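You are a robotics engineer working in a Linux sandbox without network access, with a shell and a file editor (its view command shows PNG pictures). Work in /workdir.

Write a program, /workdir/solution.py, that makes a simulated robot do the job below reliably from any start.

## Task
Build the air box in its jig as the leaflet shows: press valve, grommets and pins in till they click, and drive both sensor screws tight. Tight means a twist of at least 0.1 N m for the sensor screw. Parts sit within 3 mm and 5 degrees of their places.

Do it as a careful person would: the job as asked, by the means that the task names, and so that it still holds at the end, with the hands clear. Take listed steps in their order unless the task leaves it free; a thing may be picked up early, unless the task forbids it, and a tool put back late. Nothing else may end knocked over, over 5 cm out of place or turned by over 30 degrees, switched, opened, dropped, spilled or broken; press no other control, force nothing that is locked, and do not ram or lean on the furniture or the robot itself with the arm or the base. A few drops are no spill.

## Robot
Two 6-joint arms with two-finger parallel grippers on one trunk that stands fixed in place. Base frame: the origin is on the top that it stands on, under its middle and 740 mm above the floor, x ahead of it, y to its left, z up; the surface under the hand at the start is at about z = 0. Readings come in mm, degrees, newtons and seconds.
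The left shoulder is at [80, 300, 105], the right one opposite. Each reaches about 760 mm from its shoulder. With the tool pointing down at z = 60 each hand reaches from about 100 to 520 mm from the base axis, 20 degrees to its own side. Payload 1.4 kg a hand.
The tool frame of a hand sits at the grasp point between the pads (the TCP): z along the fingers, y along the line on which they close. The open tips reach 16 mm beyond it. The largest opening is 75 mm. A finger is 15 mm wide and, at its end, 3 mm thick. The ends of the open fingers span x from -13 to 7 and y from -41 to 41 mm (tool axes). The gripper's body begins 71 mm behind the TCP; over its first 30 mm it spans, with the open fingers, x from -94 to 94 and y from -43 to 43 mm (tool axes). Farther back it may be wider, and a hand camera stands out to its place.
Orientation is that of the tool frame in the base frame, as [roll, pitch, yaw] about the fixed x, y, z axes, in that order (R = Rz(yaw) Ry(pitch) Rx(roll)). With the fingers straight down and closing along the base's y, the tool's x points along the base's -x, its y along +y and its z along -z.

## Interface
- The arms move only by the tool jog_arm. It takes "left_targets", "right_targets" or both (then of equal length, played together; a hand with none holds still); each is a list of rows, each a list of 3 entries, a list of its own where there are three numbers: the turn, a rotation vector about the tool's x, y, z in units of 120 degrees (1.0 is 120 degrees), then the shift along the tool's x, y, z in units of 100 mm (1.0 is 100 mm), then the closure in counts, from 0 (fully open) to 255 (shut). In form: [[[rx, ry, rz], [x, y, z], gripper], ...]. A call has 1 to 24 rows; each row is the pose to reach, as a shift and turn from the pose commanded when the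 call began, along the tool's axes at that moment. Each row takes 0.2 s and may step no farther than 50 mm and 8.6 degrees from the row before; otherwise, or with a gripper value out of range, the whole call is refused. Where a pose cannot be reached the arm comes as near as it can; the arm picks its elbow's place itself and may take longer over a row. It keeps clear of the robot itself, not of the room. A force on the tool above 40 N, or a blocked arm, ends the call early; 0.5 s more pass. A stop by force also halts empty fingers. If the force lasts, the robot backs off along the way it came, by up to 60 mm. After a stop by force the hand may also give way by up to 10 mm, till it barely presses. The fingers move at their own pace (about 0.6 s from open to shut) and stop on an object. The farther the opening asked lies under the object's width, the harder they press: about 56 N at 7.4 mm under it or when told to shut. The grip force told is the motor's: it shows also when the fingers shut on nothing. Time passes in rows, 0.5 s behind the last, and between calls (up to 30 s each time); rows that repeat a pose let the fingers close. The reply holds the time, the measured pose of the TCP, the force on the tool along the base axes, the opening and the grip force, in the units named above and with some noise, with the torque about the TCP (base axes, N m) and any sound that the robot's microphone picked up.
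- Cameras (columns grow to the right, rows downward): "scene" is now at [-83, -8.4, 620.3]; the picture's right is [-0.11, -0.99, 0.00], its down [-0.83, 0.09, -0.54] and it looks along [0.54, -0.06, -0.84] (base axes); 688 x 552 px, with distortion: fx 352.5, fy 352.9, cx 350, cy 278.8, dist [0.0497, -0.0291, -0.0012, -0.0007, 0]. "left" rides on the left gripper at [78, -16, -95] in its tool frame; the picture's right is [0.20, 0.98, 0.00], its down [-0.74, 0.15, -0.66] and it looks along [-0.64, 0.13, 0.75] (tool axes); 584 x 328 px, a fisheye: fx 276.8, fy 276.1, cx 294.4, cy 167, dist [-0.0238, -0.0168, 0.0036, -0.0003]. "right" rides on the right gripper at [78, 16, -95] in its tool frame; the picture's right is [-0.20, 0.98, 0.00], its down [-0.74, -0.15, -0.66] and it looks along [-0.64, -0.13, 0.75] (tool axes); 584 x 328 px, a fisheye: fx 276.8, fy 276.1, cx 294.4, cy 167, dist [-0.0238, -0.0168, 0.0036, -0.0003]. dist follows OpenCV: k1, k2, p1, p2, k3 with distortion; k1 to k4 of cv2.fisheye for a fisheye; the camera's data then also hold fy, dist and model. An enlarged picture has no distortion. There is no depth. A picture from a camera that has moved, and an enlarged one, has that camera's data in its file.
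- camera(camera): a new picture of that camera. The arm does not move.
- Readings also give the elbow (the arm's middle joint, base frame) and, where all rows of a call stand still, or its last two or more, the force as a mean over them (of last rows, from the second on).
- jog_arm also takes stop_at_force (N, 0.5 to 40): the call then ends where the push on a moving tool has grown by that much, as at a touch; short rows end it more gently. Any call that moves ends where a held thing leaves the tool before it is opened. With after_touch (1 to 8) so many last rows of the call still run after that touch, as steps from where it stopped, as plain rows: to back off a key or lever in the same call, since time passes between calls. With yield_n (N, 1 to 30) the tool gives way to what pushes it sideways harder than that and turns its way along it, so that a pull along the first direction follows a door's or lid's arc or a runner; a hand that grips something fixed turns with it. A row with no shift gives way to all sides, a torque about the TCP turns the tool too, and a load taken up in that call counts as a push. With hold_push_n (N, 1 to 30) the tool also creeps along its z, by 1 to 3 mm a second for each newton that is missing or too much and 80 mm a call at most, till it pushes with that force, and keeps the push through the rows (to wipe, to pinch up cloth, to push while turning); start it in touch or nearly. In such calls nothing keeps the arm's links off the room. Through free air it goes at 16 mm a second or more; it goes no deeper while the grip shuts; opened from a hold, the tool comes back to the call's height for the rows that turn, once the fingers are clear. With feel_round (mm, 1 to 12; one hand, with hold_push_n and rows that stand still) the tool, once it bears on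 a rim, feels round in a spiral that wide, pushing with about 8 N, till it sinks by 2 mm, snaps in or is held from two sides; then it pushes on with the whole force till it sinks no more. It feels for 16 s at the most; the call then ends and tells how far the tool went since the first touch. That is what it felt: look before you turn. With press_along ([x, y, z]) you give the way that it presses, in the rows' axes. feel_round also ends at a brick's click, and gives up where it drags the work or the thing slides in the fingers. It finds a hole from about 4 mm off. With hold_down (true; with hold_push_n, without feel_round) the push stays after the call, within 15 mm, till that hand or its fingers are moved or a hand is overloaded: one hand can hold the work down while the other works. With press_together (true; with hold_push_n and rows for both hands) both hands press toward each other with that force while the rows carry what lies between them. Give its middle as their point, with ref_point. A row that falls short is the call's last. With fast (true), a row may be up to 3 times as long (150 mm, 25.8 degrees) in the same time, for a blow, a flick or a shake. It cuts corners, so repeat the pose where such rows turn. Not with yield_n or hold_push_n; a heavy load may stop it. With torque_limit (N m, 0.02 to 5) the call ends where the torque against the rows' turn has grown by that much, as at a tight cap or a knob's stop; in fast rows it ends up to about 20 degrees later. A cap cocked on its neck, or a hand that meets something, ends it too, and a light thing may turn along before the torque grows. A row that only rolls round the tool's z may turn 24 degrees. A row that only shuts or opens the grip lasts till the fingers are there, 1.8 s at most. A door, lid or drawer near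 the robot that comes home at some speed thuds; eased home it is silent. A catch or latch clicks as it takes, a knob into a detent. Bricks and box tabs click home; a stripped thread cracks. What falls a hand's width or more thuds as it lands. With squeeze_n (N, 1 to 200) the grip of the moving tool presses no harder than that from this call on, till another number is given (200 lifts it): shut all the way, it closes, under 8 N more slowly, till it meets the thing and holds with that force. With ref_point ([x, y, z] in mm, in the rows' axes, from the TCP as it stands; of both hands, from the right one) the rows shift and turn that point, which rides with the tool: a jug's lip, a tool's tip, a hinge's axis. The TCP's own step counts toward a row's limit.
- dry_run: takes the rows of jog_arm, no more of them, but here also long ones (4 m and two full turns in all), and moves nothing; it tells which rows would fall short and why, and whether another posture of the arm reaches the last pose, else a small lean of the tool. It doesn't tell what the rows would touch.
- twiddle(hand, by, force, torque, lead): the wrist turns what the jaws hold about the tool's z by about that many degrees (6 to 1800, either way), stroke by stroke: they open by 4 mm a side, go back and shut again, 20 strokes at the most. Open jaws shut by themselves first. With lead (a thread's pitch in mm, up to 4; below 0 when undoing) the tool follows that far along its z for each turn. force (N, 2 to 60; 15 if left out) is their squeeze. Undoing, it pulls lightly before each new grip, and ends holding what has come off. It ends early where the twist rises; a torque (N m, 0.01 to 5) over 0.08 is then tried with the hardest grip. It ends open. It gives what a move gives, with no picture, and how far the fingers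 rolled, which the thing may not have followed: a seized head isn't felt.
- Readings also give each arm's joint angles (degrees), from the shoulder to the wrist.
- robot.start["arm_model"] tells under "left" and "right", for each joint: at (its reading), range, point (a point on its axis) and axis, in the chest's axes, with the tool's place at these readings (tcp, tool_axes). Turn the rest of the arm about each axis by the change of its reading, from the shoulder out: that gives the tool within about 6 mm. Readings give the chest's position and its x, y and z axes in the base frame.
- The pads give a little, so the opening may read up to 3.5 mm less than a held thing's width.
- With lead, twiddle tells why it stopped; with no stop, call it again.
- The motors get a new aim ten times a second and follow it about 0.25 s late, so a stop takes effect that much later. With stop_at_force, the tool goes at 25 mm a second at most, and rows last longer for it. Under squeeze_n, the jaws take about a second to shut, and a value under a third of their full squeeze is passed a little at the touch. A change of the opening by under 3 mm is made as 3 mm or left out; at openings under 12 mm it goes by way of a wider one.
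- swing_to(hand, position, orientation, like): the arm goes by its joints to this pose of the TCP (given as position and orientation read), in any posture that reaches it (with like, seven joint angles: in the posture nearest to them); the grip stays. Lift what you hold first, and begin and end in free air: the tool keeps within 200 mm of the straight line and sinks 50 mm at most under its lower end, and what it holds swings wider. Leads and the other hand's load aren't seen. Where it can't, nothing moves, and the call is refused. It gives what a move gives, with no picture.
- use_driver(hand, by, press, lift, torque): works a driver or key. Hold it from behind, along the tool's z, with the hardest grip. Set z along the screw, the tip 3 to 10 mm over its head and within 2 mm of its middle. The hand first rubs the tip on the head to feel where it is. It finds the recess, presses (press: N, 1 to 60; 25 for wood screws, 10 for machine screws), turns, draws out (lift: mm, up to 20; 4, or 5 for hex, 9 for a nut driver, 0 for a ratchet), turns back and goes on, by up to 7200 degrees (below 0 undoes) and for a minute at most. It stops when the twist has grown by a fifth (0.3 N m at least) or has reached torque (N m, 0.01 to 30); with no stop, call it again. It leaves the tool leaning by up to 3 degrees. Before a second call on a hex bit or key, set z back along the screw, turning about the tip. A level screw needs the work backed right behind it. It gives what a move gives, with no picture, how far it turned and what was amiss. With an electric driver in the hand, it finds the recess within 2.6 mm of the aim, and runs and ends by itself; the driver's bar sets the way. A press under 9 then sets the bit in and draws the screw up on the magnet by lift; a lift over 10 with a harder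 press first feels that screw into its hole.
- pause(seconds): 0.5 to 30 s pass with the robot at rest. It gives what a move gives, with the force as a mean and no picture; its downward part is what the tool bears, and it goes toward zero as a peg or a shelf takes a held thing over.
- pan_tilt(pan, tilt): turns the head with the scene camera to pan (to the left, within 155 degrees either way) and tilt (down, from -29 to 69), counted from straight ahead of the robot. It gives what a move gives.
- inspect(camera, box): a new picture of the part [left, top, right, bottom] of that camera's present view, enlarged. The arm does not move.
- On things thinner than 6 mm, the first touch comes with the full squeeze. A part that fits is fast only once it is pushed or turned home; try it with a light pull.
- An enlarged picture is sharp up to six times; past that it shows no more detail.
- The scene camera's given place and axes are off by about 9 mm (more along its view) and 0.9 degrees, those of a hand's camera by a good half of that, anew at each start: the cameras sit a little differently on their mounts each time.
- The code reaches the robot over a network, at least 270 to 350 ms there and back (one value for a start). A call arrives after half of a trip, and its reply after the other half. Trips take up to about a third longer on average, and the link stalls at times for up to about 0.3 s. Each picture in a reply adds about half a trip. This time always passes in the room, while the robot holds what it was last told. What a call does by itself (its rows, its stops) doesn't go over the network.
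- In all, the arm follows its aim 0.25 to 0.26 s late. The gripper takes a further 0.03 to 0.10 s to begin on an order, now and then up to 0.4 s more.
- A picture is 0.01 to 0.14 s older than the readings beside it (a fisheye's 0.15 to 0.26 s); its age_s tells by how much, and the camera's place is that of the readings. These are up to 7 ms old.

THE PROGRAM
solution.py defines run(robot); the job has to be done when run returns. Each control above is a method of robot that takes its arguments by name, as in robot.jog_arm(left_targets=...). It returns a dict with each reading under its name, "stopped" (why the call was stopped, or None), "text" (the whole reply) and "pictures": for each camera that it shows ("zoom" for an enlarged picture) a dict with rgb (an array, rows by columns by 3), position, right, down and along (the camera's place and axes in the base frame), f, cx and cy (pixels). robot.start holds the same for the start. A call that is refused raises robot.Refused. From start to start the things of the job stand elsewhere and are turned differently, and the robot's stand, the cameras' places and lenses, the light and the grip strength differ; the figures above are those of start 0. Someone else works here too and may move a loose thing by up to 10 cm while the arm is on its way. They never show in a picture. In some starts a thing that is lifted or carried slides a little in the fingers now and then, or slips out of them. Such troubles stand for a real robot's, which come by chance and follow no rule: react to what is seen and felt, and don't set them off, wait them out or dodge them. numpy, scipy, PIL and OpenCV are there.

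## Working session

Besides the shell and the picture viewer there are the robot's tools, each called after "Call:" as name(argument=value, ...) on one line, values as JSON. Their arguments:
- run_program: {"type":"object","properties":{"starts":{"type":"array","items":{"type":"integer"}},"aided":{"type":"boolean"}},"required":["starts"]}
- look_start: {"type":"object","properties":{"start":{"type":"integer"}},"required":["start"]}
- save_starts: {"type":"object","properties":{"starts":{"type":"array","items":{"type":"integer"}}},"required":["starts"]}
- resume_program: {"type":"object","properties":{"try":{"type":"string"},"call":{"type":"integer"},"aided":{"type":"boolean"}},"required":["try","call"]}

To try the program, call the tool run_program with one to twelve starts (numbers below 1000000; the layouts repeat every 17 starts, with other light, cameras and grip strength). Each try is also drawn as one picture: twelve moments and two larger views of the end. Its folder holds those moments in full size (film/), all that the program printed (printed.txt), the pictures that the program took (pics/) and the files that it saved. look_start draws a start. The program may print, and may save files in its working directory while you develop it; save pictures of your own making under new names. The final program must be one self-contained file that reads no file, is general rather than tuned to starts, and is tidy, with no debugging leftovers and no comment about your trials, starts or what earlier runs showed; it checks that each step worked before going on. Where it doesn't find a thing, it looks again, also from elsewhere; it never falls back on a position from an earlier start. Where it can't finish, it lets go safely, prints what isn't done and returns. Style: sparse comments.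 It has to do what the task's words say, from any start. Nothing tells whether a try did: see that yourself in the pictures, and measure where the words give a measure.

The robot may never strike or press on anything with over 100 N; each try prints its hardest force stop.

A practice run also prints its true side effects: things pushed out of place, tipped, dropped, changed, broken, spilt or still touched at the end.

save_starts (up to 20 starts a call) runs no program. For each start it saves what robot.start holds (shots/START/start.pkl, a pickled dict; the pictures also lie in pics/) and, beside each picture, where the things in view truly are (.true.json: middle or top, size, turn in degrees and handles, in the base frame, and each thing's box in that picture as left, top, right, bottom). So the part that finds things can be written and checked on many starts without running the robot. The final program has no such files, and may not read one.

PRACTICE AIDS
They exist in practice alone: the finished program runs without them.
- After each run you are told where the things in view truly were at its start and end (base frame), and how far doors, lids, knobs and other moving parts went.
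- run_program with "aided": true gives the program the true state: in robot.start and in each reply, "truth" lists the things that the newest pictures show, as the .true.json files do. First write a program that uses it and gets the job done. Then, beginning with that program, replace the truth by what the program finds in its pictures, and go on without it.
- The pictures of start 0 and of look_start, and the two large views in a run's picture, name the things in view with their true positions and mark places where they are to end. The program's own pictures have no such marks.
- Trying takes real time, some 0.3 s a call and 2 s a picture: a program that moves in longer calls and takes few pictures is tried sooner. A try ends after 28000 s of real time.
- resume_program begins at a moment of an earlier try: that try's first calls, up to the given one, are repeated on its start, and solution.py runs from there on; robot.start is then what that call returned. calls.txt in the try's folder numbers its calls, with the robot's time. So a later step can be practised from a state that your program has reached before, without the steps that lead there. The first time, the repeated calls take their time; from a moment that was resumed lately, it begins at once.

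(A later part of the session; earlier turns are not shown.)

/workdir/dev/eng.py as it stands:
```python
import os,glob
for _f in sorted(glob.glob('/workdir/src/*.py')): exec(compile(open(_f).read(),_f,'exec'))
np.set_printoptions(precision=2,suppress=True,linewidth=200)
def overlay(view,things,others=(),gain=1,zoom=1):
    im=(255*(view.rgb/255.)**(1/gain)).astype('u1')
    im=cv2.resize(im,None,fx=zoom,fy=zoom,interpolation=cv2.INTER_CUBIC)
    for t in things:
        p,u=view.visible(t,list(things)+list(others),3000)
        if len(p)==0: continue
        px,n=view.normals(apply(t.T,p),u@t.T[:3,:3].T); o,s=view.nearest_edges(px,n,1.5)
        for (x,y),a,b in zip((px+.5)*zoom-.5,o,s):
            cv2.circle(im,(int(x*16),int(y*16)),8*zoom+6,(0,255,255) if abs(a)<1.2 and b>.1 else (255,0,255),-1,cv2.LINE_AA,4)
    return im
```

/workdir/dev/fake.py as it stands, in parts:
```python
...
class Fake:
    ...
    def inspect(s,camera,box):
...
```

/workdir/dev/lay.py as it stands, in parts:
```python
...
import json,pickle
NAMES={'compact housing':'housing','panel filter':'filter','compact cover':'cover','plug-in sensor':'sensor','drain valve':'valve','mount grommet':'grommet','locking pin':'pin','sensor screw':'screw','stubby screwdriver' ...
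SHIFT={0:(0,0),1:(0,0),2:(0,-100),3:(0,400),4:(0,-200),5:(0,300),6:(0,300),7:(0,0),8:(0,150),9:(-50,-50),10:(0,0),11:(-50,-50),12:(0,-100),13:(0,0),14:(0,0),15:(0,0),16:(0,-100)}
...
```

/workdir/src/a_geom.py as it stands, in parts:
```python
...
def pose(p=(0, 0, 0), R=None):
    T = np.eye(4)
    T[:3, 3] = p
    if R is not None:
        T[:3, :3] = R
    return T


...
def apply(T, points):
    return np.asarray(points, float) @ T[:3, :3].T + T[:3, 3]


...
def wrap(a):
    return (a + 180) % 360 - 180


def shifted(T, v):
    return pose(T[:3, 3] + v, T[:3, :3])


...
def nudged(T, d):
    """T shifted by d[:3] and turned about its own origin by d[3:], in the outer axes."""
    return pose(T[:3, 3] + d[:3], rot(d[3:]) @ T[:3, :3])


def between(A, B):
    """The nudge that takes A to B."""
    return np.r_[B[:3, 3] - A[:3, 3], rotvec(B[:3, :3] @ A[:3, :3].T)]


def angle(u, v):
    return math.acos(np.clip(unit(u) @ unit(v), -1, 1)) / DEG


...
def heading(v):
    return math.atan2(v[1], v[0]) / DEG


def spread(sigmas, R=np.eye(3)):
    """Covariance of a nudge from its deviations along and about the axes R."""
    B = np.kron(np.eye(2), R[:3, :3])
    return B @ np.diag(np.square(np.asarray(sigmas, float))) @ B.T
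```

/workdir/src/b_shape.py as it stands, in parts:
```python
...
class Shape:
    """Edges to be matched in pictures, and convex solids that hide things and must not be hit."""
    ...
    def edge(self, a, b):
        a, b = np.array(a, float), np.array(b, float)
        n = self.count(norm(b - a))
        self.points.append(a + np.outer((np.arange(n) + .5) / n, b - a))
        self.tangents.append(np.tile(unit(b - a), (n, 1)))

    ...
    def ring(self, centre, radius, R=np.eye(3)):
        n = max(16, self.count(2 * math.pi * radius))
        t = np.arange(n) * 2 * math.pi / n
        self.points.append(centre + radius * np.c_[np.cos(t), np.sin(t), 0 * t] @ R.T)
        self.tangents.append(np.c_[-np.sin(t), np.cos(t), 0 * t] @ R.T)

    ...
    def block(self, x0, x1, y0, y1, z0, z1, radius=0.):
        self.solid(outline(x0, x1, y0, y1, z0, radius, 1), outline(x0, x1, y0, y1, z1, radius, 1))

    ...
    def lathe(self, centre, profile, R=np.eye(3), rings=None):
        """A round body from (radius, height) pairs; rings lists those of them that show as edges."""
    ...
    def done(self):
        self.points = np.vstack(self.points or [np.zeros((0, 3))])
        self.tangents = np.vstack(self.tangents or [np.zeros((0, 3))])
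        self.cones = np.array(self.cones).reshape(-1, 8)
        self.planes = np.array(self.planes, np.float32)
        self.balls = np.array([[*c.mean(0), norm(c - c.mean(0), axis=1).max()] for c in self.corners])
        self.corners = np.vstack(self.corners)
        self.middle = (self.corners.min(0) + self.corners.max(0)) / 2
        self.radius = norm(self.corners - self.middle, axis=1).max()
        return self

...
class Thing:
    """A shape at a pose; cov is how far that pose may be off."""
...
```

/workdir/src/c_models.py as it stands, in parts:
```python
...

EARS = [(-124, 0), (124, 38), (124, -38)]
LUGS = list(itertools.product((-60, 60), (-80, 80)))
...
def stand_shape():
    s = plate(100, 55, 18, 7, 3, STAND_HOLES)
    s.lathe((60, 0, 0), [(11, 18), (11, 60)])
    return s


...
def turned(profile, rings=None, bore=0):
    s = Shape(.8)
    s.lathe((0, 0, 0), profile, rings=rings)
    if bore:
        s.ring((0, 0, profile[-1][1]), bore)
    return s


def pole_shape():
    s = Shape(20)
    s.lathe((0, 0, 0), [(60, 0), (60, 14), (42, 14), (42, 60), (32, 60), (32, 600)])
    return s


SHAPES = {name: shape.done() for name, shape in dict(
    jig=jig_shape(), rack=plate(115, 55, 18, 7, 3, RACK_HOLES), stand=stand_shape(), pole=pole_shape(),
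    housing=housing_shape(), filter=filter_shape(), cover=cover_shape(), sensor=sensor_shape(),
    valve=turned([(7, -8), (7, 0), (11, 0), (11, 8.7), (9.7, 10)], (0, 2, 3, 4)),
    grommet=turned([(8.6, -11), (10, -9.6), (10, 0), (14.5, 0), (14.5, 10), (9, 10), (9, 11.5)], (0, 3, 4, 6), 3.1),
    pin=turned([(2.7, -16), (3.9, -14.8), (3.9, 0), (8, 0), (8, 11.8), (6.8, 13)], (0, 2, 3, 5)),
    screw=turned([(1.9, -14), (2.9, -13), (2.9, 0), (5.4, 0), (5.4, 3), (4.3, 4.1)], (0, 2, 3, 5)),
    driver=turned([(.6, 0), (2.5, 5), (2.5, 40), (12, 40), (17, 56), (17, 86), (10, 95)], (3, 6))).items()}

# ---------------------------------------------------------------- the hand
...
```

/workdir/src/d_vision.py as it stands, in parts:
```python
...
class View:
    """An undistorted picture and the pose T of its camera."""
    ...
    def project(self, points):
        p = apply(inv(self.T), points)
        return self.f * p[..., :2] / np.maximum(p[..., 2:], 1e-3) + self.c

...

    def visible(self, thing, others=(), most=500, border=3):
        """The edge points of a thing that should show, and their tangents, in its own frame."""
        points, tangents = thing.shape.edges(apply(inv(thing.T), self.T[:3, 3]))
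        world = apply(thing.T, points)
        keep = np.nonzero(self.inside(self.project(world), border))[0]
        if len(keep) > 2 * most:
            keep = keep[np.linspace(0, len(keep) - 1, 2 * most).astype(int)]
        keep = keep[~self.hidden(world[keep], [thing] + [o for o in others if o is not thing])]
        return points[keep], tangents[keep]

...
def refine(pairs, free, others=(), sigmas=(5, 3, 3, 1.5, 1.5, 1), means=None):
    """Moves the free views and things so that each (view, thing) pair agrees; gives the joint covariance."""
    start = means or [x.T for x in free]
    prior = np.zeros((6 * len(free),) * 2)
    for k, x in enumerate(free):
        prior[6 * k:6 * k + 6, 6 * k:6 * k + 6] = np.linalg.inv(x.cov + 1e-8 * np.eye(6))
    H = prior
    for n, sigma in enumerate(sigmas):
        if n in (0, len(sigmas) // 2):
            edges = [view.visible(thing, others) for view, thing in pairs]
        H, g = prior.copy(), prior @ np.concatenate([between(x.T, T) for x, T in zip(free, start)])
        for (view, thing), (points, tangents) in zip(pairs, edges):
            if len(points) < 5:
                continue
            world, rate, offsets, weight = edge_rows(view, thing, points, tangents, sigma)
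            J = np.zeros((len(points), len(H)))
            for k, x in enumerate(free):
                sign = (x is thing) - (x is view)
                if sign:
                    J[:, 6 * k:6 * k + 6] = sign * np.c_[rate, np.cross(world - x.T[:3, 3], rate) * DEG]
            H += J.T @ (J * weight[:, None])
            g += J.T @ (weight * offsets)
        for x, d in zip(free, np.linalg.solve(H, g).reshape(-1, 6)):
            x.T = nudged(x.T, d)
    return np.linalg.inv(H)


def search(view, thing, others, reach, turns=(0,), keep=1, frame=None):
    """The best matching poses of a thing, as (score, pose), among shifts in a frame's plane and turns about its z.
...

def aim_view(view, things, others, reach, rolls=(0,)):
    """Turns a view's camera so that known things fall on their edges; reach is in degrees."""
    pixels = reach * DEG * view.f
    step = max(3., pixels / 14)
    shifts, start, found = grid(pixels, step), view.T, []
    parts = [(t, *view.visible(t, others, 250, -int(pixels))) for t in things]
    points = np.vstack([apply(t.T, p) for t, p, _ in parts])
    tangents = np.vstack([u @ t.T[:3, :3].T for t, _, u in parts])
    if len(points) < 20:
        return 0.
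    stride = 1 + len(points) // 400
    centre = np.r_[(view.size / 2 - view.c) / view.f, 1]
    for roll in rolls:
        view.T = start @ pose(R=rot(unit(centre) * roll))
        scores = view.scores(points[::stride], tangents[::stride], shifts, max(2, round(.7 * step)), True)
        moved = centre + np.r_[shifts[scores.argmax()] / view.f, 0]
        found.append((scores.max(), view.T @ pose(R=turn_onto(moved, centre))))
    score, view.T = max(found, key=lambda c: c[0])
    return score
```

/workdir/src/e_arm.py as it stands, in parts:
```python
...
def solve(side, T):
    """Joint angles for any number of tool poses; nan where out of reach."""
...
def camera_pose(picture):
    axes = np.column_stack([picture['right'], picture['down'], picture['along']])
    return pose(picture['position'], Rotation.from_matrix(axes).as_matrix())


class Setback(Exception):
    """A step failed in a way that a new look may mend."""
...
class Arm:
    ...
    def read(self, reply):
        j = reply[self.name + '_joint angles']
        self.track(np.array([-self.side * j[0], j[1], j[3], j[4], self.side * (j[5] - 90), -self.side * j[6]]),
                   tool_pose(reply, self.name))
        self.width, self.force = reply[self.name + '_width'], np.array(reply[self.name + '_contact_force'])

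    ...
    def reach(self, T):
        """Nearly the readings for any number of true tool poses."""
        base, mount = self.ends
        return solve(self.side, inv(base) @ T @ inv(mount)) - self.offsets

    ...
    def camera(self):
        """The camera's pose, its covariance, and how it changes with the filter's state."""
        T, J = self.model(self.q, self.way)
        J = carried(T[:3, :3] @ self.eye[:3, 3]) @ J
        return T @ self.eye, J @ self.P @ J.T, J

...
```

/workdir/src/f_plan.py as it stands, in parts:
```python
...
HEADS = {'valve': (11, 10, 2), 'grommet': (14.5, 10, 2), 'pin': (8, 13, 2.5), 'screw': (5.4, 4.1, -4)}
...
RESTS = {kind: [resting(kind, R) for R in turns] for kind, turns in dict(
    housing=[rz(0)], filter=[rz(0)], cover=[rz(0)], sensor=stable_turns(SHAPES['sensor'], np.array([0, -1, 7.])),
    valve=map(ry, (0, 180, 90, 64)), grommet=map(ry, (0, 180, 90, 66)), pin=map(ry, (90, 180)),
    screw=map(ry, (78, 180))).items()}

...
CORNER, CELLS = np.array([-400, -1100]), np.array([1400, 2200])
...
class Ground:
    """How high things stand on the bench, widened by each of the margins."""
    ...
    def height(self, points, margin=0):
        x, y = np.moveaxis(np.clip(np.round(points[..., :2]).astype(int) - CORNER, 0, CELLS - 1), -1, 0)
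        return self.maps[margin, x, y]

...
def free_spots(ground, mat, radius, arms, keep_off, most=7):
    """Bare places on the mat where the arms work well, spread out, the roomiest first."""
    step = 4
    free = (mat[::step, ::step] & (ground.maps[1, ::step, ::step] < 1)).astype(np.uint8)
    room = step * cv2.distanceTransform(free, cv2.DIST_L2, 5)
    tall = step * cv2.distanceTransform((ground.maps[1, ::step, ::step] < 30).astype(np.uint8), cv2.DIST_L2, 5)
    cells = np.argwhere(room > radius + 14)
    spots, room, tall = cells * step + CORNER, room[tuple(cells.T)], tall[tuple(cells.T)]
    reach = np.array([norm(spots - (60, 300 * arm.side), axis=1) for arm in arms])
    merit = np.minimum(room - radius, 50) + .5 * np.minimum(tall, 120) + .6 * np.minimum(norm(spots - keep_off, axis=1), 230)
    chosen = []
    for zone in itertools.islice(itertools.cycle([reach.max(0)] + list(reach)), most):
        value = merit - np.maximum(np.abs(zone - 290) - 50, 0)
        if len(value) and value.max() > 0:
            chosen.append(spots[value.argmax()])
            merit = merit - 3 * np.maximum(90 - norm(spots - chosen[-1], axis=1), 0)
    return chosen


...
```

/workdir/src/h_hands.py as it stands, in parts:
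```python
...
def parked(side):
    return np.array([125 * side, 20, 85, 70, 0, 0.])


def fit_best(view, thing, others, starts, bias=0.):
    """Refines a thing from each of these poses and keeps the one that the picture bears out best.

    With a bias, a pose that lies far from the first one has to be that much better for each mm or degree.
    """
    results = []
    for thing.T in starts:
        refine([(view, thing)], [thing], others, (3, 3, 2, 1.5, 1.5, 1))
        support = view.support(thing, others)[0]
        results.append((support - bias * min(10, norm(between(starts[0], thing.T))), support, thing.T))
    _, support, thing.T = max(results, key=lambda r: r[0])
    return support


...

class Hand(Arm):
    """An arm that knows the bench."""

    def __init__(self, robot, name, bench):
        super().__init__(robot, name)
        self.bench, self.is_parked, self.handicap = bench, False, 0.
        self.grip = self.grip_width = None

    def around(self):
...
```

View /workdir/pics/m.png

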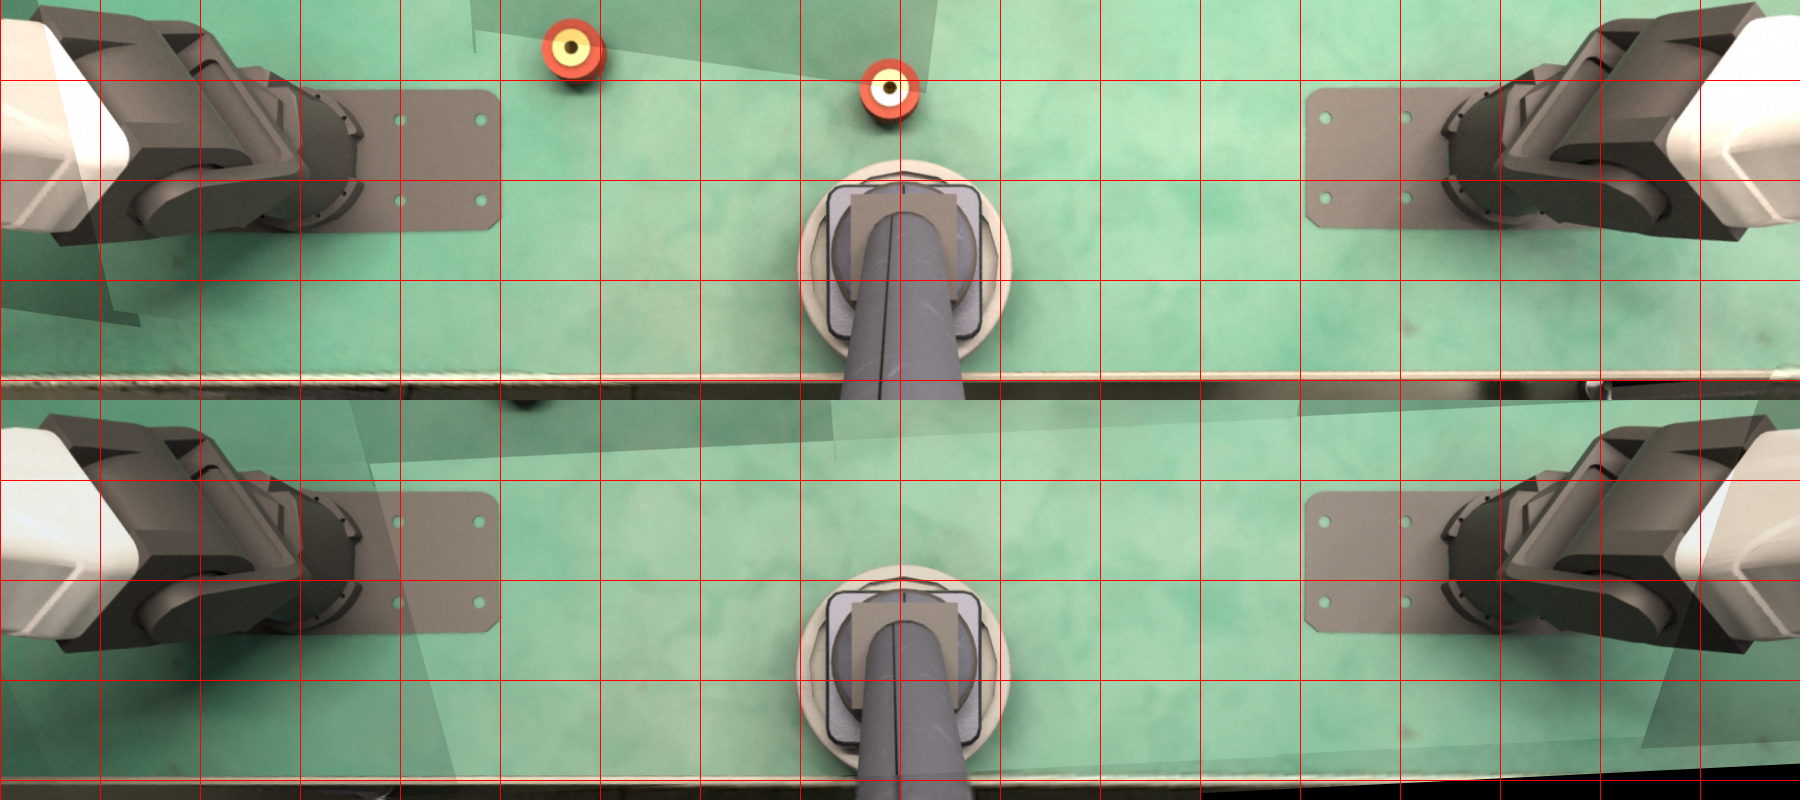

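```bash
cd /workdir && python3 - <<'EOF'
import re
def sub(f,a,b,n=1):
    s=open(f).read(); assert s.count(a)>=1,(f,a); open(f,'w').write(s.replace(a,b) if n==0 else s.replace(a,b,n))
sub('src/b_shape.py',"self.corners = np.vstack(self.corners)","self.solids, self.corners = self.corners, np.vstack(self.corners)")
sub('src/c_models.py',"""    s.lathe((60, 0, 0), [(11, 18), (11, 60)])
""","""    s.lathe((60, 0, 0), [(11, 18), (11, 60)])
    s.block(38, 82, -22, 22, 60, 118, 12)  # the screwdriver's handle
""")
sub('src/c_models.py',"""    s.lathe((0, 0, 0), [(60, 0), (60, 14), (42, 14), (42, 60), (32, 60), (32, 600)])
    return s
""","""    s.lathe((0, 0, 0), [(55, 0), (55, 16), (44, 16), (44, 60), (32, 60), (32, 520)])
    return s


def base_shape():
    s = Shape(2)
    for radius, low, high in ((40, 0, 60), (52, 60, 140)):
        s.block(-radius, radius, -radius, radius, low, high, .58 * radius)
    for a in (-1, 1):
        s.edge((35.5 * a, -90, 2), (35.5 * a, -35, 2))
        for y in (-90, -50):
            s.ring((20 * a, y, 2), 2.7)
    s.edge((-25, -100, 2), (25, -100, 2))
    return s
""")
sub('src/c_models.py',"stand=stand_shape(), pole=pole_shape(),","stand=stand_shape(), pole=pole_shape(), base=base_shape(),")
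sub('src/c_models.py',""",
    driver=turned([(.6, 0), (2.5, 5), (2.5, 40), (12, 40), (17, 56), (17, 86), (10, 95)], (3, 6))).items()}""",").items()}")
sub('src/d_vision.py','''    def visible(self''','''    def covered(self, things):
        """The pixels that these things take up."""
        mask = np.zeros(self.rgb.shape[:2], np.uint8)
        for thing in things:
            for corners in thing.shape.solids:
                pixels = self.project(apply(thing.T, corners))
                if np.abs(pixels).max() < 2e4:
                    cv2.fillConvexPoly(mask, cv2.convexHull(pixels.round().astype(np.int32)), 1)
        return mask > 0

    def visible(self''')
sub('src/d_vision.py','''    """Moves the free views and things so that each (view, thing) pair agrees; gives the joint covariance."""
''','''    """Moves the free views and things so that each (view, thing) pair agrees; gives the joint covariance.

    A list among the free ones holds views from the same camera pose.
    """
    groups = [x if isinstance(x, list) else [x] for x in free]
    free = [group[0] for group in groups]
''')
sub('src/d_vision.py',"sign = (x is thing) - (x is view)","sign = (thing in groups[k]) - (view in groups[k])")
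sub('src/d_vision.py',"""        for x, d in zip(free, np.linalg.solve(H, g).reshape(-1, 6)):
            x.T = nudged(x.T, d)
""","""        for group, d in zip(groups, np.linalg.solve(H, g).reshape(-1, 6)):
            for x in group:
                x.T = nudged(x.T, d)
""")
s=open('src/h_hands.py').read()
a=s.index('def fit_best'); b=s.index('class Hand(')
open('src/d_vision.py','a').write('\n\n'+s[a:b].rstrip()+'\n')
open('src/h_hands.py','w').write(s[:a]+s[b:])
sub('src/h_hands.py',"np.array([125 * side, 20, 85, 70, 0, 0.])","np.array([145 * side, 25, 75, 70, 0, 0.])")
sub('src/f_plan.py',"""    housing=[rz(0)], filter=[rz(0)], cover=[rz(0)], sensor=""","""    **dict.fromkeys(PLATES + LARGE, [rz(0)]), sensor=""")
sub('src/c_models.py',"EARS = [","""PLATES, LARGE = ('jig', 'rack', 'stand'), ('housing', 'filter', 'cover')
COUNTS = dict(housing=1, filter=1, cover=1, sensor=1, grommet=3, valve=1, pin=4, screw=2)
EARS = [""")
EOF
cat > src/g_find.py <<'EOF'


# ---------------------------------------------------------------- what is on the bench

MAT = np.array([-.38, -.15, 0], np.float32)
# Ranges of red and of blue against green, and of brightness against the mat, all on a log scale.
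GREY = (-.14, .14), (-.14, .14)
COLOURS = dict(
    **dict.fromkeys(PLATES, (*GREY, (.15, 9))), housing=(*GREY, (-9, -.6)), cover=(*GREY, (-.6, .05)),
    filter=((.1, 9), (-9, -.2)), sensor=((-9, -.12), (.12, 9)), grommet=((.42, 9), (-.55, .1)),
    valve=((-9, -.5), (-9, -.36)), pin=((-.15, .42), (-9, -.6)), screw=GREY, mat=((-.62, -.17), (-.33, 0)))
SPOTS = np.stack(np.meshgrid(*[np.arange(2, n, 4.) + c for n, c in zip(CELLS, CORNER)], [0.], indexing='ij'), -1)[:, :, 0]


def tints(view):
    levels = np.log(cv2.blur(view.rgb, (3, 3)) + np.float32(4))
    return np.dstack([levels[..., 0] - levels[..., 1], levels[..., 2] - levels[..., 1], levels.mean(2)])


def grey_point(view):
    """What grey of the mat's brightness looks like in a picture that shows much of the mat."""
    tint = tints(view)
    green = (tint[..., 0] < -.17) & (tint[..., 1] > -.4) & (tint[..., 1] < .1) & (tint[..., 2] > 4.2)
    return np.median(tint[green], 0) - MAT if green.mean() > .03 else np.zeros(3)


def coloured(view, kind, grey):
    tint = tints(view) - grey
    return np.all([(tint[..., k] > low) & (tint[..., k] < high) for k, (low, high) in enumerate(COLOURS[kind])], 0)


def widened(mask, pixels):
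    return cv2.dilate(mask.astype(np.uint8), np.ones((2 * round(pixels) + 1,) * 2)) > 0


def from_above(view, mask, height=0.):
    """A mask of the picture laid on the spots of the bench."""
    return cv2.remap(mask.astype(np.uint8), view.project(SPOTS + height * UP).astype(np.float32), None, cv2.INTER_NEAREST)


def peaks(values, radius, least):
    values = values.astype(np.float32)
    while values.max() > least:
        row, column = np.unravel_index(values.argmax(), values.shape)
        yield row, column
        cv2.circle(values, (int(column), int(row)), math.ceil(radius), 0, -1)


def doubt(kind):
    """How far a thing that was found by a coarse search may be off."""
    return spread((4, 4, .05, .03, .03, 2) if kind in PLATES + LARGE else (3, 3, .6, 1.5, 1.5, 8))


class Head:
    """The scene camera."""

    def __init__(self, robot):
        self.robot, self.lens = robot, robot.start['pictures']['scene']
        self.size, self.mount, self.T = np.array(self.lens['rgb'].shape[1::-1]), pose(), None

    def picture(self, centre=None, radius=0.):
        low, high = 0 * self.size, self.size
        if centre is not None:
            p = apply(inv(self.T), centre)
            half = self.size / 2 * np.clip(2 * self.lens['f'] * radius * norm(p) / p[2] ** 2 / self.size[1], 1 / 6, 1)
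            middle = np.clip((self.lens['cx'], self.lens['cy']) + self.lens['f'] * p[:2] / p[2], half, self.size - half)
            low, high = middle - half, middle + half
        zoom = self.robot.inspect(camera='scene', box=np.r_[low, high].tolist())['pictures']['zoom']
        self.T = camera_pose(zoom) @ self.mount
        return View(zoom, self.T)


class Bench:
    """The things on the bench, and where it is bare or taken up by something else."""

    def __init__(self, robot):
        self.head = Head(robot)
        self.things = [Thing(SHAPES['pole'], pose(), 'pole')]
        self.things += [Thing(SHAPES['base'], pose((60, 300 * side, 0), rz(90 - 90 * side)), 'base') for side in (1, -1)]
        self.unknown, self.mat = np.zeros(CELLS, np.float32), np.zeros(SPOTS.shape[:2], bool)
        self.table, self.fitted, self.mistakes = self.mat, [], []

    def all(self, *kinds):
        return [t for t in self.things if t.kind in kinds]

    def one(self, kind):
        return self.all(kind)[0]

    def loose(self, *kinds):
        return [t for t in self.all(*kinds) if t not in self.fitted]

    def missing(self, kind):
        return COUNTS.get(kind, 1) - len(self.all(kind))

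    def ground(self, *without):
        return Ground([t for t in self.things if t not in without], self.unknown)

    def on_table(self, point):
        row, column = np.clip((point[:2] - CORNER) // 4, 0, np.array(self.table.shape) - 1).astype(int)
        return self.table[row, column]

    def survey(self):
        """Checks the loose things from the head and looks for those that are missing."""
        wide = self.head.picture()
        grey = grey_point(wide)
        mat = from_above(wide, coloured(wide, 'mat', grey) & (tints(wide)[..., 2] > grey[2] - .7))
        self.find_table(mat)
        if not self.all(*PLATES):
            self.find_plates(wide, grey)
        for kinds in (LARGE, [kind for kind in COUNTS if kind not in LARGE]):
            for part in self.loose(*kinds):
                if not self.still_there(self.head.picture(part.middle, part.shape.radius + 15), part, grey):
                    self.things.remove(part)
            for kind in set(kinds) & set(LARGE):
                if self.missing(kind):
                    self.find_large(wide, kind, grey)
        self.mat = (mat > 0) & self.table
        self.find_unknown(wide)
        self.find_small(self.tiles(wide), self.head.picture, grey, self.things)

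    def find_table(self, mat):
        solid = cv2.morphologyEx(mat, cv2.MORPH_OPEN, np.ones((7, 7)))
        _, labels, stats, _ = cv2.connectedComponentsWithStats(solid)
        largest = np.argwhere(labels == 1 + stats[1:, cv2.CC_STAT_AREA].argmax())[:, ::-1] if len(stats) > 1 else None
        if largest is None:
            raise Setback('the bench is not in view')
        self.table = self.table | (cv2.fillConvexPoly(0 * mat, cv2.convexHull(largest.astype(np.int32)), 1) > 0)

    def find_unknown(self, wide):
        """Whatever else stands ahead on the bench counts as tall."""
        other = self.table & ~self.mat & (from_above(wide, ~widened(wide.covered(self.things), 2)) > 0) & (SPOTS[..., 0] > 300)
        other = cv2.morphologyEx(other.astype(np.uint8), cv2.MORPH_OPEN, np.ones((16, 16)))
        heights = np.minimum(16 * cv2.distanceTransform(other, cv2.DIST_L2, 3), 280)
        self.unknown = cv2.resize(heights, tuple(CELLS[::-1].tolist()))

    def find_plates(self, wide, grey):
        """Finds the fixed plates, and from them and the arms' feet how the camera sits on the head."""
        given, wide.cov, bases = wide.T, spread((7, 7, 7, .8, .8, .8)), self.all('base')
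        aim_view(wide, bases, self.things, 3.5, (-1, 0, 1))
        refine([(wide, base) for base in bases], [wide], self.things, (3, 2, 1.5, 1), [given])
        self.head.mount = inv(given) @ wide.T
        for kind in PLATES:
            self.find_large(wide, kind, grey)
        plates = self.all(*PLATES)
        if self.missing('jig'):
            self.things = [t for t in self.things if t not in plates]
            raise Setback('the jig is not in view')
        pairs = [(self.head.picture(t.middle, t.shape.radius + 10), t) for t in plates + bases]
        views = [wide] + [view for view, _ in pairs]
        refine(pairs, [views] + plates, self.things, (8, 5, 3, 3, 2, 1.5, 1), [given] + [t.T for t in plates])
        self.head.mount = inv(given) @ wide.T
        for plate in plates:
            plate.cov = spread((1.2, 1.2, .3, .1, .1, .3))

    def find_large(self, wide, kind, grey):
        shape, results = SHAPES[kind], []
        mask = from_above(wide, coloured(wide, kind, grey) & ~wide.covered(self.all(*PLATES, *LARGE) if kind in PLATES else []),
                          shape.middle[2])
        density = cv2.blur(np.float32(mask * self.table * (SPOTS[..., 0] > 120) * (SPOTS[..., 0] < 680)), (27, 27))
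        for cell in itertools.islice(peaks(density, 24, .25), 6):
            thing = Thing(shape, kind=kind)
            thing.cov, found = doubt(kind), []
            for level in [0] + [12] * (kind in LARGE and self.ground().height(SPOTS[cell]) > 0):
                thing.T = shifted(RESTS[kind][0], SPOTS[cell] + level * UP)
                found += search(wide, thing, self.things, 45, range(0, 360, 5), 4)
            results.append((fit_best(wide, thing, self.things, best_of(found, 6)), thing))
        for _, thing in sorted(results, key=lambda r: -r[0])[:2]:
            view = self.head.picture(thing.middle, shape.radius + 15)
            flipped = thing.T @ pose(R=rz(180))
            found = [c for thing.T in (thing.T, flipped) for c in search(view, thing, self.things, 14, (-3, 0, 3), 2)]
            support = fit_best(view, thing, self.things, best_of(found, 4))
            if support > .5:
                thing.cov = doubt(kind) if kind in PLATES else spread((1.5, 1.5, .4, .2, .2, .7))
                return self.things.append(thing)

    def still_there(self, view, part, grey):
        support, count = view.support(part, self.things, 3)
        if count < 30:
            return True
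        before, cov, part.cov = part.T, part.cov, doubt(part.kind)
        support = fit_best(view, part, self.things, best_of(search(view, part, self.things, 5), 1))
        part.cov = cov
        if norm(between(before, part.T)) < 3:
            part.T = before
        return support > .5 and (part.kind in LARGE or self.colour_share(view, part, grey, self.things) > .3)

    def tiles(self, wide):
        """Enlarged pictures that cover the part of the bench within reach."""
        spots = SPOTS[self.table][::7]
        spots = spots[(norm(np.abs(spots[:, :2]) - (60, 300), axis=1) < 620) & (spots[:, 0] > 20) & (spots[:, 0] < 660)]
        spots = spots[wide.inside(wide.project(spots), 20)]
        while len(spots) > 40:
            pixels = wide.project(spots)
            inside = np.all(np.abs(pixels[:, None] - pixels[::5]) < self.head.size / 7.5, 2)
            centre = spots[::5][inside.sum(0).argmax()]
            p = apply(inv(wide.T), centre)
            view = self.head.picture(centre, self.head.size[1] / 6 / wide.scale(centre) * p[2] / norm(p))
            spots = spots[~view.inside(view.project(spots), 25) & ~inside[:, inside.sum(0).argmax()]]
            yield view

    def find_small(self, views, closer, grey, others):
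        """Looks for the missing small parts in these views; closer gives a view of one place."""
        kinds = [kind for kind in COUNTS if kind not in LARGE]
        views = list(views) if any(map(self.missing, kinds)) else []
        ground = self.ground(*self.all(*kinds))
        for kind in filter(self.missing, kinds):
            others = list(dict.fromkeys(others + self.things))
            seeds = sorted((s for view in views for s in self.seeds(view, kind, grey, ground, others)), key=lambda s: -s[0])
            tried, found = [], []
            for _, point in seeds:
                if sum(support > .72 for support, _ in found) >= self.missing(kind) or len(tried) > 7 + self.missing(kind):
                    break
                if all(norm(point - p) > .55 * SHAPES[kind].radius for p in tried + self.mistakes):
                    tried.append(point)
                    view = closer(point, SHAPES[kind].radius + 25)
                    support, thing = self.match(view, kind, view.project(point), ground, others)
                    if support > .5 and self.colour_share(view, thing, grey, others) > .3 and all(
                            norm(thing.middle - t.middle) > 9 for t in self.all(*kinds) + [t for _, t in found]):
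                        found.append((support, thing))
            self.things += [thing for _, thing in sorted(found, key=lambda f: -f[0])[:self.missing(kind)]]

    def seeds(self, view, kind, grey, ground, others):
        """Points where a part of this kind may lie, each with its promise."""
        shape = SHAPES[kind]
        scale = view.scale(view.ground(view.size / 2))
        mask = coloured(view, kind, grey) & ~widened(view.covered(self.all(*COUNTS.keys() - {*LARGE}, 'base', 'pole')), scale)
        if kind == 'screw':
            unlike = norm(view.rgb.astype(np.float32) - cv2.medianBlur(view.rgb, 2 * round(12 * scale) + 1), axis=2)
            edges = np.zeros_like(mask)
            for thing in others:
                u, v = view.project(apply(thing.T, view.visible(thing, others, 5000)[0])).round().astype(int).T
                edges[v, u] = True
            mask &= (unlike > 22) & ~widened(edges, 1.5 * scale)
        size = shape.radius * scale
        density = cv2.GaussianBlur(np.float32(mask), (0, 0), .4 * size)
        for row, column in itertools.islice(peaks(density, .8 * size, .12), 12):
            point = self.lying_at(view, (column, row), RESTS[kind][0], shape, ground)[0] + apply(RESTS[kind][0], shape.middle)
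            if self.on_table(point) and 10 < point[0] < 680 and ground.height(point) < 170 and not self.unknown[
                    tuple(np.clip(point[:2].astype(int) - CORNER, 0, CELLS - 1))]:
                if kind != 'screw':
                    yield density[row, column], point
                else:
                    thing = Thing(shape, shifted(RESTS[kind][0], point - apply(RESTS[kind][0], shape.middle)))
                    yield search(view, thing, others, 5, range(0, 360, 20))[0][0], point

    @staticmethod
    def lying_at(view, pixel, rest, shape, ground):
        """The places on which a resting thing shows at a pixel, the lowest first."""
        levels = np.arange(0, min(170, view.T[2, 3] - 60))
        places = np.array([view.ground(pixel, level + apply(rest, shape.middle)[2]) for level in levels])
        places[:, 2] = ground.height(places)
        gaps = levels - places[:, 2]
        borne = np.abs(gaps) < .8
        borne[1:] &= ~borne[:-1]
        borne &= levels >= levels[gaps < -8].max(initial=0) - 8
        return places[borne][:3] if borne.any() else places[[np.abs(gaps).argmin()]]

    def match(self, view, kind, pixel, ground, others):
        """The likeliest pose of a small part that shows at a pixel."""
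        thing, found = Thing(SHAPES[kind], kind=kind), []
        thing.cov = doubt(kind)
        for rest in RESTS[kind]:
            turns = [0] if kind in HEADS and abs(rest[2, 2]) > .95 else range(0, 360, 12)
            for place in self.lying_at(view, pixel, rest, thing.shape, ground):
                thing.T = shifted(rest, place)
                for score, T in search(view, thing, others, .6 * thing.shape.radius, turns, 2):
                    lowest = apply(T, thing.shape.corners)
                    sunk = np.max(ground.height(lowest) - lowest[:, 2])
                    found.append((score - .05 * (sunk > 6) - .002 * place[2], T))
        return fit_best(view, thing, others, best_of(found, 6)), thing

    @staticmethod
    def colour_share(view, thing, grey, others):
        points = apply(thing.T, .75 * view.visible(thing, others)[0] + .25 * thing.shape.middle)
        u, v = np.clip(view.project(points).round().astype(int), 0, view.size - 1).T
        return coloured(view, thing.kind, grey)[v, u].sum() / max(len(u), 20)
EOF
python3 - <<'EOF'
def sub(f,a,b):
    s=open(f).read(); assert a in s,(f,a); open(f,'w').write(s.replace(a,b,1))
sub('/workdir/src/d_vision.py','def aim_view','''def best_of(found, count):
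    return [T for _, T in sorted(found, key=lambda c: -c[0])[:count]]


def aim_view''')
sub('/workdir/src/f_plan.py','free = (mat[::step, ::step] & ','free = (mat & ')
sub('/workdir/dev/lay.py',"'sensor screw':'screw','stubby screwdriver':'driver'}","'sensor screw':'screw'}")
EOF
cat > dev/f1.py <<'EOF'
from fake import *
import time
def compare(b,n,truth):
    out=[]; used=set()
    for t in plates(n)[:3]+[x for x in map(from_truth,truth) if x]:
        c=[u for u in b.all(t.kind) if id(u) not in used]
        u=min(c,key=lambda u:norm(u.middle-t.middle)) if c else None
        if u is None or norm(u.middle-t.middle)>25: out.append(f'!!MISS {t.kind}{t.middle.round()}'); continue
        used.add(id(u)); d=norm(u.middle-t.middle); dt=angle(u.T[:3,2],UP)-angle(t.T[:3,2],UP)
        a=wrap(heading(u.T[:3,0])-heading(t.T[:3,0])) if t.kind not in HEADS else 0
        if t.kind=='filter': a=wrap(2*a)/2
        out.append(f'{t.kind[:3]} {d:.1f}'+(f' tilt{dt:.0f}' if abs(dt)>5 else '')+(f' yaw{a:.0f}' if abs(a)>1.5 else '')+(f' z{(u.middle-t.middle)[2]:.0f}' if abs((u.middle-t.middle)[2])>2.5 else ''))
    out+=[f'!!EXTRA {u.kind}{u.middle.round()}' for u in b.things[3:] if id(u) not in used]
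    return ', '.join(out)
if __name__=='__main__':
  for n in map(int,sys.argv[1:]):
    F=Fake(n); b=Bench(F); t0=time.time(); b.survey()
    print(n,f'{time.time()-t0:.0f}s',F.calls,compare(b,n,F.truth),flush=True)
    w=b.head.picture(); im=overlay(w,b.things,(),1,2)
    u=cv2.resize(b.unknown,b.mat.shape[::-1]); top=np.dstack([u*.9,b.mat*150+b.table*50,cv2.resize(b.ground().heights-b.unknown,b.mat.shape[::-1]).clip(0,80)*3]).astype('u1')[::-1,::-1]
    im[:350,:550]=top; cv2.imwrite(f'/tmp/f{n}.png',im[...,::-1])
EOF
cd dev && time python3 f1.py 17 2>&1 | tail -20
```

```text
Traceback (most recent call last):
  File "/workdir/dev/f1.py", line 17, in <module>
    F=Fake(n); b=Bench(F); t0=time.time(); b.survey()
                                           ~~~~~~~~^^
  File "/workdir/src/g_find.py", line 116, in survey
    self.find_large(wide, kind, grey)
    ~~~~~~~~~~~~~~~^^^^^^^^^^^^^^^^^^
  File "/workdir/src/g_find.py", line 163, in find_large
    for level in [0] + [12] * (kind in LARGE and self.ground().height(SPOTS[cell]) > 0):
                       ~~~~~^~~~~~~~~~~~~~~~~~~~~~~~~~~~~~~~~~~~~~~~~~~~~~~~~~~~~~~~~~~
TypeError: can't multiply sequence by non-int of type 'numpy.bool'
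real	0m7.252s
user	0m7.482s
sys	0m0.281s
```

```bash
cd /workdir && sed -i 's/for level in \[0\] + \[12\] \* (kind in LARGE and self.ground().height(SPOTS\[cell\]) > 0):/for level in {0, min(12, ground.height(SPOTS[cell]))}:/; s/shape, results = SHAPES\[kind\], \[\]/shape, ground, results = SHAPES[kind], self.ground(), []/' src/g_find.py && cd dev && (python3 f1.py 17 20 21 22 24 > /tmp/o1 2>&1 & python3 f1.py 25 29 30 31 33 > /tmp/o2 2>&1; wait; tail -n 12 /tmp/o1 /tmp/o2 | cut -c1-420)
```

```text
==> /tmp/o1 <==
17 55s 61 jig 0.8, rac 0.9, sta 0.9, hou 0.1, fil 1.3, cov 1.0, sen 2.0, !!MISS valve[319. -26.  21.], !!MISS grommet[475. -13.  11.], !!MISS grommet[89.  7. 11.], gro 0.9, !!MISS pin[279.  29.  20.], pin 0.8, pin 1.2, !!MISS pin[370. 110.   8.], !!MISS screw[ 460. -265.    4.], !!MISS screw[ 173. -413.    4.], !!EXTRA pin[232. 150.   8.], !!EXTRA screw[611. 304.   5.], !!EXTRA screw[610. 200.   5.]
20 44s 56 jig 0.8, rac 0.6, sta 0.8 yaw-180, hou 0.9, fil 1.0, !!MISS cover[454.  -1.  39.], sen 1.3, val 1.2, gro 0.8, gro 1.1, !!MISS grommet[120. 442.  11.], !!MISS pin[183. 724.   8.], pin 0.8, pin 0.3, pin 1.0, !!MISS screw[168.  50.   4.], !!MISS screw[204. 162.   4.], !!EXTRA grommet[258. 763.  11.], !!EXTRA pin[307. 331.  20.], !!EXTRA screw[247.   9.  22.], !!EXTRA screw[664. 535.   5.]
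21 42s 57 jig 0.6, rac 0.7, sta 0.5, hou 0.3, fil 0.5, !!MISS cover[ 526. -672.   39.], sen 1.8, val 0.8, gro 0.7, gro 0.6, !!MISS grommet[105.  -1.  11.], pin 0.7, pin 0.8, pin 0.6, !!MISS pin[268. 132.   8.], !!MISS screw[ 323. -415.   16.], !!MISS screw[ 200. -395.    4.], !!EXTRA grommet[362. -31.  13.], !!EXTRA pin[217. -99.   8.], !!EXTRA screw[610.  30.   5.], !!EXTRA screw[617.   1.   5.]
22 43s 59 jig 0.8, rac 0.9, !!MISS stand[295. -90.  59.], hou 0.3, fil 0.9, !!MISS cover[ 527. -119.   39.], sen 1.2, !!MISS valve[375. 191.  21.], gro 1.6, !!MISS grommet[ 80. 608.  11.], gro 0.7, pin 1.7, !!MISS pin[176. 565.   8.], pin 1.3, pin 0.9, scr 1.1, !!MISS screw[390.   6.   4.], !!EXTRA grommet[221. 225.  13.], !!EXTRA pin[169. 374.   8.]
24 53s 65 jig 0.8, rac 0.8, sta 0.7, hou 0.2, fil 0.8, cov 0.9, !!MISS sensor[133. -25.  11.], !!MISS valve[577. 119.   9.], !!MISS grommet[150.  75.  11.], gro 1.1, !!MISS grommet[185. -10.  11.], !!MISS pin[298. -42.  20.], pin 0.9, !!MISS pin[ 319. -114.   20.], !!MISS pin[517.  19.   8.], !!MISS screw[ 304. -151.   16.], !!MISS screw[ 174. -195.    4.], !!EXTRA pin[233. 141.   8.], !!EXTRA screw[583. 185.   5.], 

==> /tmp/o2 <==
25 40s 51 jig 0.8, rac 0.7, sta 1.1, hou 0.2, fil 1.1, cov 0.9, sen 1.1, val 0.9, gro 1.5, !!MISS grommet[303.  90.  23.], gro 3.4 tilt-11, pin 0.8, pin 0.6, pin 1.3, pin 1.3, !!MISS screw[305. -13.  16.], !!MISS screw[ 314. -130.    4.], !!EXTRA screw[ 309. -344.    5.]
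29 44s 42 jig 0.6, !!MISS rack[295. 105.   9.], sta 0.7, hou 0.4, fil 0.7, cov 0.7, sen 1.1, val 0.5, gro 0.6, gro 0.5, gro 0.3, pin 0.9, pin 0.9, pin 0.9, !!MISS pin[172.  93.   8.], scr 1.2, !!MISS screw[ 220. -354.    4.], !!EXTRA pin[306. -81.  20.], !!EXTRA screw[ 666. -243.    5.]
30 47s 57 jig 1.9, rac 0.9, sta 0.8, hou 0.2, fil 0.5, cov 0.6, !!MISS sensor[ 165. -127.   24.], val 0.1, gro 0.7, !!MISS grommet[163. -44.  11.], !!MISS grommet[ 332. -169.   23.], pin 1.9, !!MISS pin[335. -36.  20.], pin 0.2, !!MISS pin[257.   8.  20.], !!MISS screw[ 248. -234.   16.], !!MISS screw[ 419. -323.    4.], !!EXTRA pin[241. 378.   8.], !!EXTRA screw[  79. -573.    4.], !!EXTRA screw[ 384. -804.    5.]
31 50s 61 jig 0.8, rac 0.9, sta 0.8, hou 0.5, fil 0.9, cov 0.6, sen 1.4, val 1.1, gro 1.0, !!MISS grommet[382. -28.  23.], gro 1.4, !!MISS pin[259.  74.   8.], !!MISS pin[334.  69.   8.], pin 0.9, pin 12.4, !!MISS screw[297. -21.  16.], !!MISS screw[163. -33.   4.], !!EXTRA pin[166. 215.   8.]
33 41s 51 jig 0.7, !!MISS rack[295. 105.   9.], sta 0.7, hou 0.6, fil 0.8, cov 0.8, sen 17.3 z-12, !!MISS valve[199.  53.   9.], gro 1.1, gro 1.1, gro 0.7, pin 0.9, !!MISS pin[299. -31.   8.], pin 0.8, pin 0.7, !!MISS screw[ 209. -389.    4.], !!MISS screw[ 156. -255.    4.], !!EXTRA rack[356. 165.   9.], !!EXTRA pin[ 305. -213.   20.], !!EXTRA screw[583. 228.   9.], !!EXTRA screw[ 179. -754.    4.]
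```

```bash
cd /workdir/dev && cat > f2.py <<'EOF'
from f1 import *
crops=[]
om=Bench.match
def match(s,view,kind,pixel,ground,others):
    r=om(s,view,kind,pixel,ground,others); t=r[1]
    if kind in KINDS:
        im=overlay(view,[t],others,1,2); c=view.project(t.middle)*2; k=view.scale(t.middle)*2*(t.shape.radius+8)
        im=cv2.resize(cv2.getRectSubPix(im,(int(2*k),)*2,tuple(map(float,c))),(160,160),interpolation=cv2.INTER_AREA)
        cv2.putText(im,f'{kind[:3]} {r[0]:.2f} c{s.colour_share(view,t,G[0],others):.2f}',(2,12),0,.45,(255,255,255),1); cv2.putText(im,f'{t.middle.round()}',(2,155),0,.4,(255,255,255),1); crops.append(im)
    return r
Bench.match=match
G=[0]; og=grey_point
import eng
def gp(v): G[0]=og(v); return G[0]
eng.grey_point=gp
KINDS=sys.argv[1].split(',') if sys.argv[1]!='all' else COUNTS
ot=Bench.tiles; TL=[]
def tiles(s,w):
    for v in ot(s,w): TL.append(cv2.resize(v.rgb,(200,160),interpolation=cv2.INTER_AREA)); yield v
Bench.tiles=tiles
for n in map(int,sys.argv[2:]):
    F=Fake(n); b=Bench(F); b.survey(); print(n,compare(b,n,F.truth))
crops+=[0*crops[0]]*(-len(crops)%10); TL=TL[:16]; TL+=[0*TL[0]]*(-len(TL)%8)
cv2.imwrite('/workdir/pics/m.png',np.vstack([np.hstack(crops[i:i+10]) for i in range(0,len(crops),10)]+([np.hstack(TL[i:i+8]) for i in range(0,len(TL),8)] if len(sys.argv)==3 else []))[...,::-1])
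EOF
python3 f2.py all 17 | cut -c1-100
```

```text
17 jig 0.8, rac 0.9, sta 0.9, hou 0.1, fil 1.3, cov 1.0, sen 2.0, !!MISS valve[319. -26.  21.], !!MI
```

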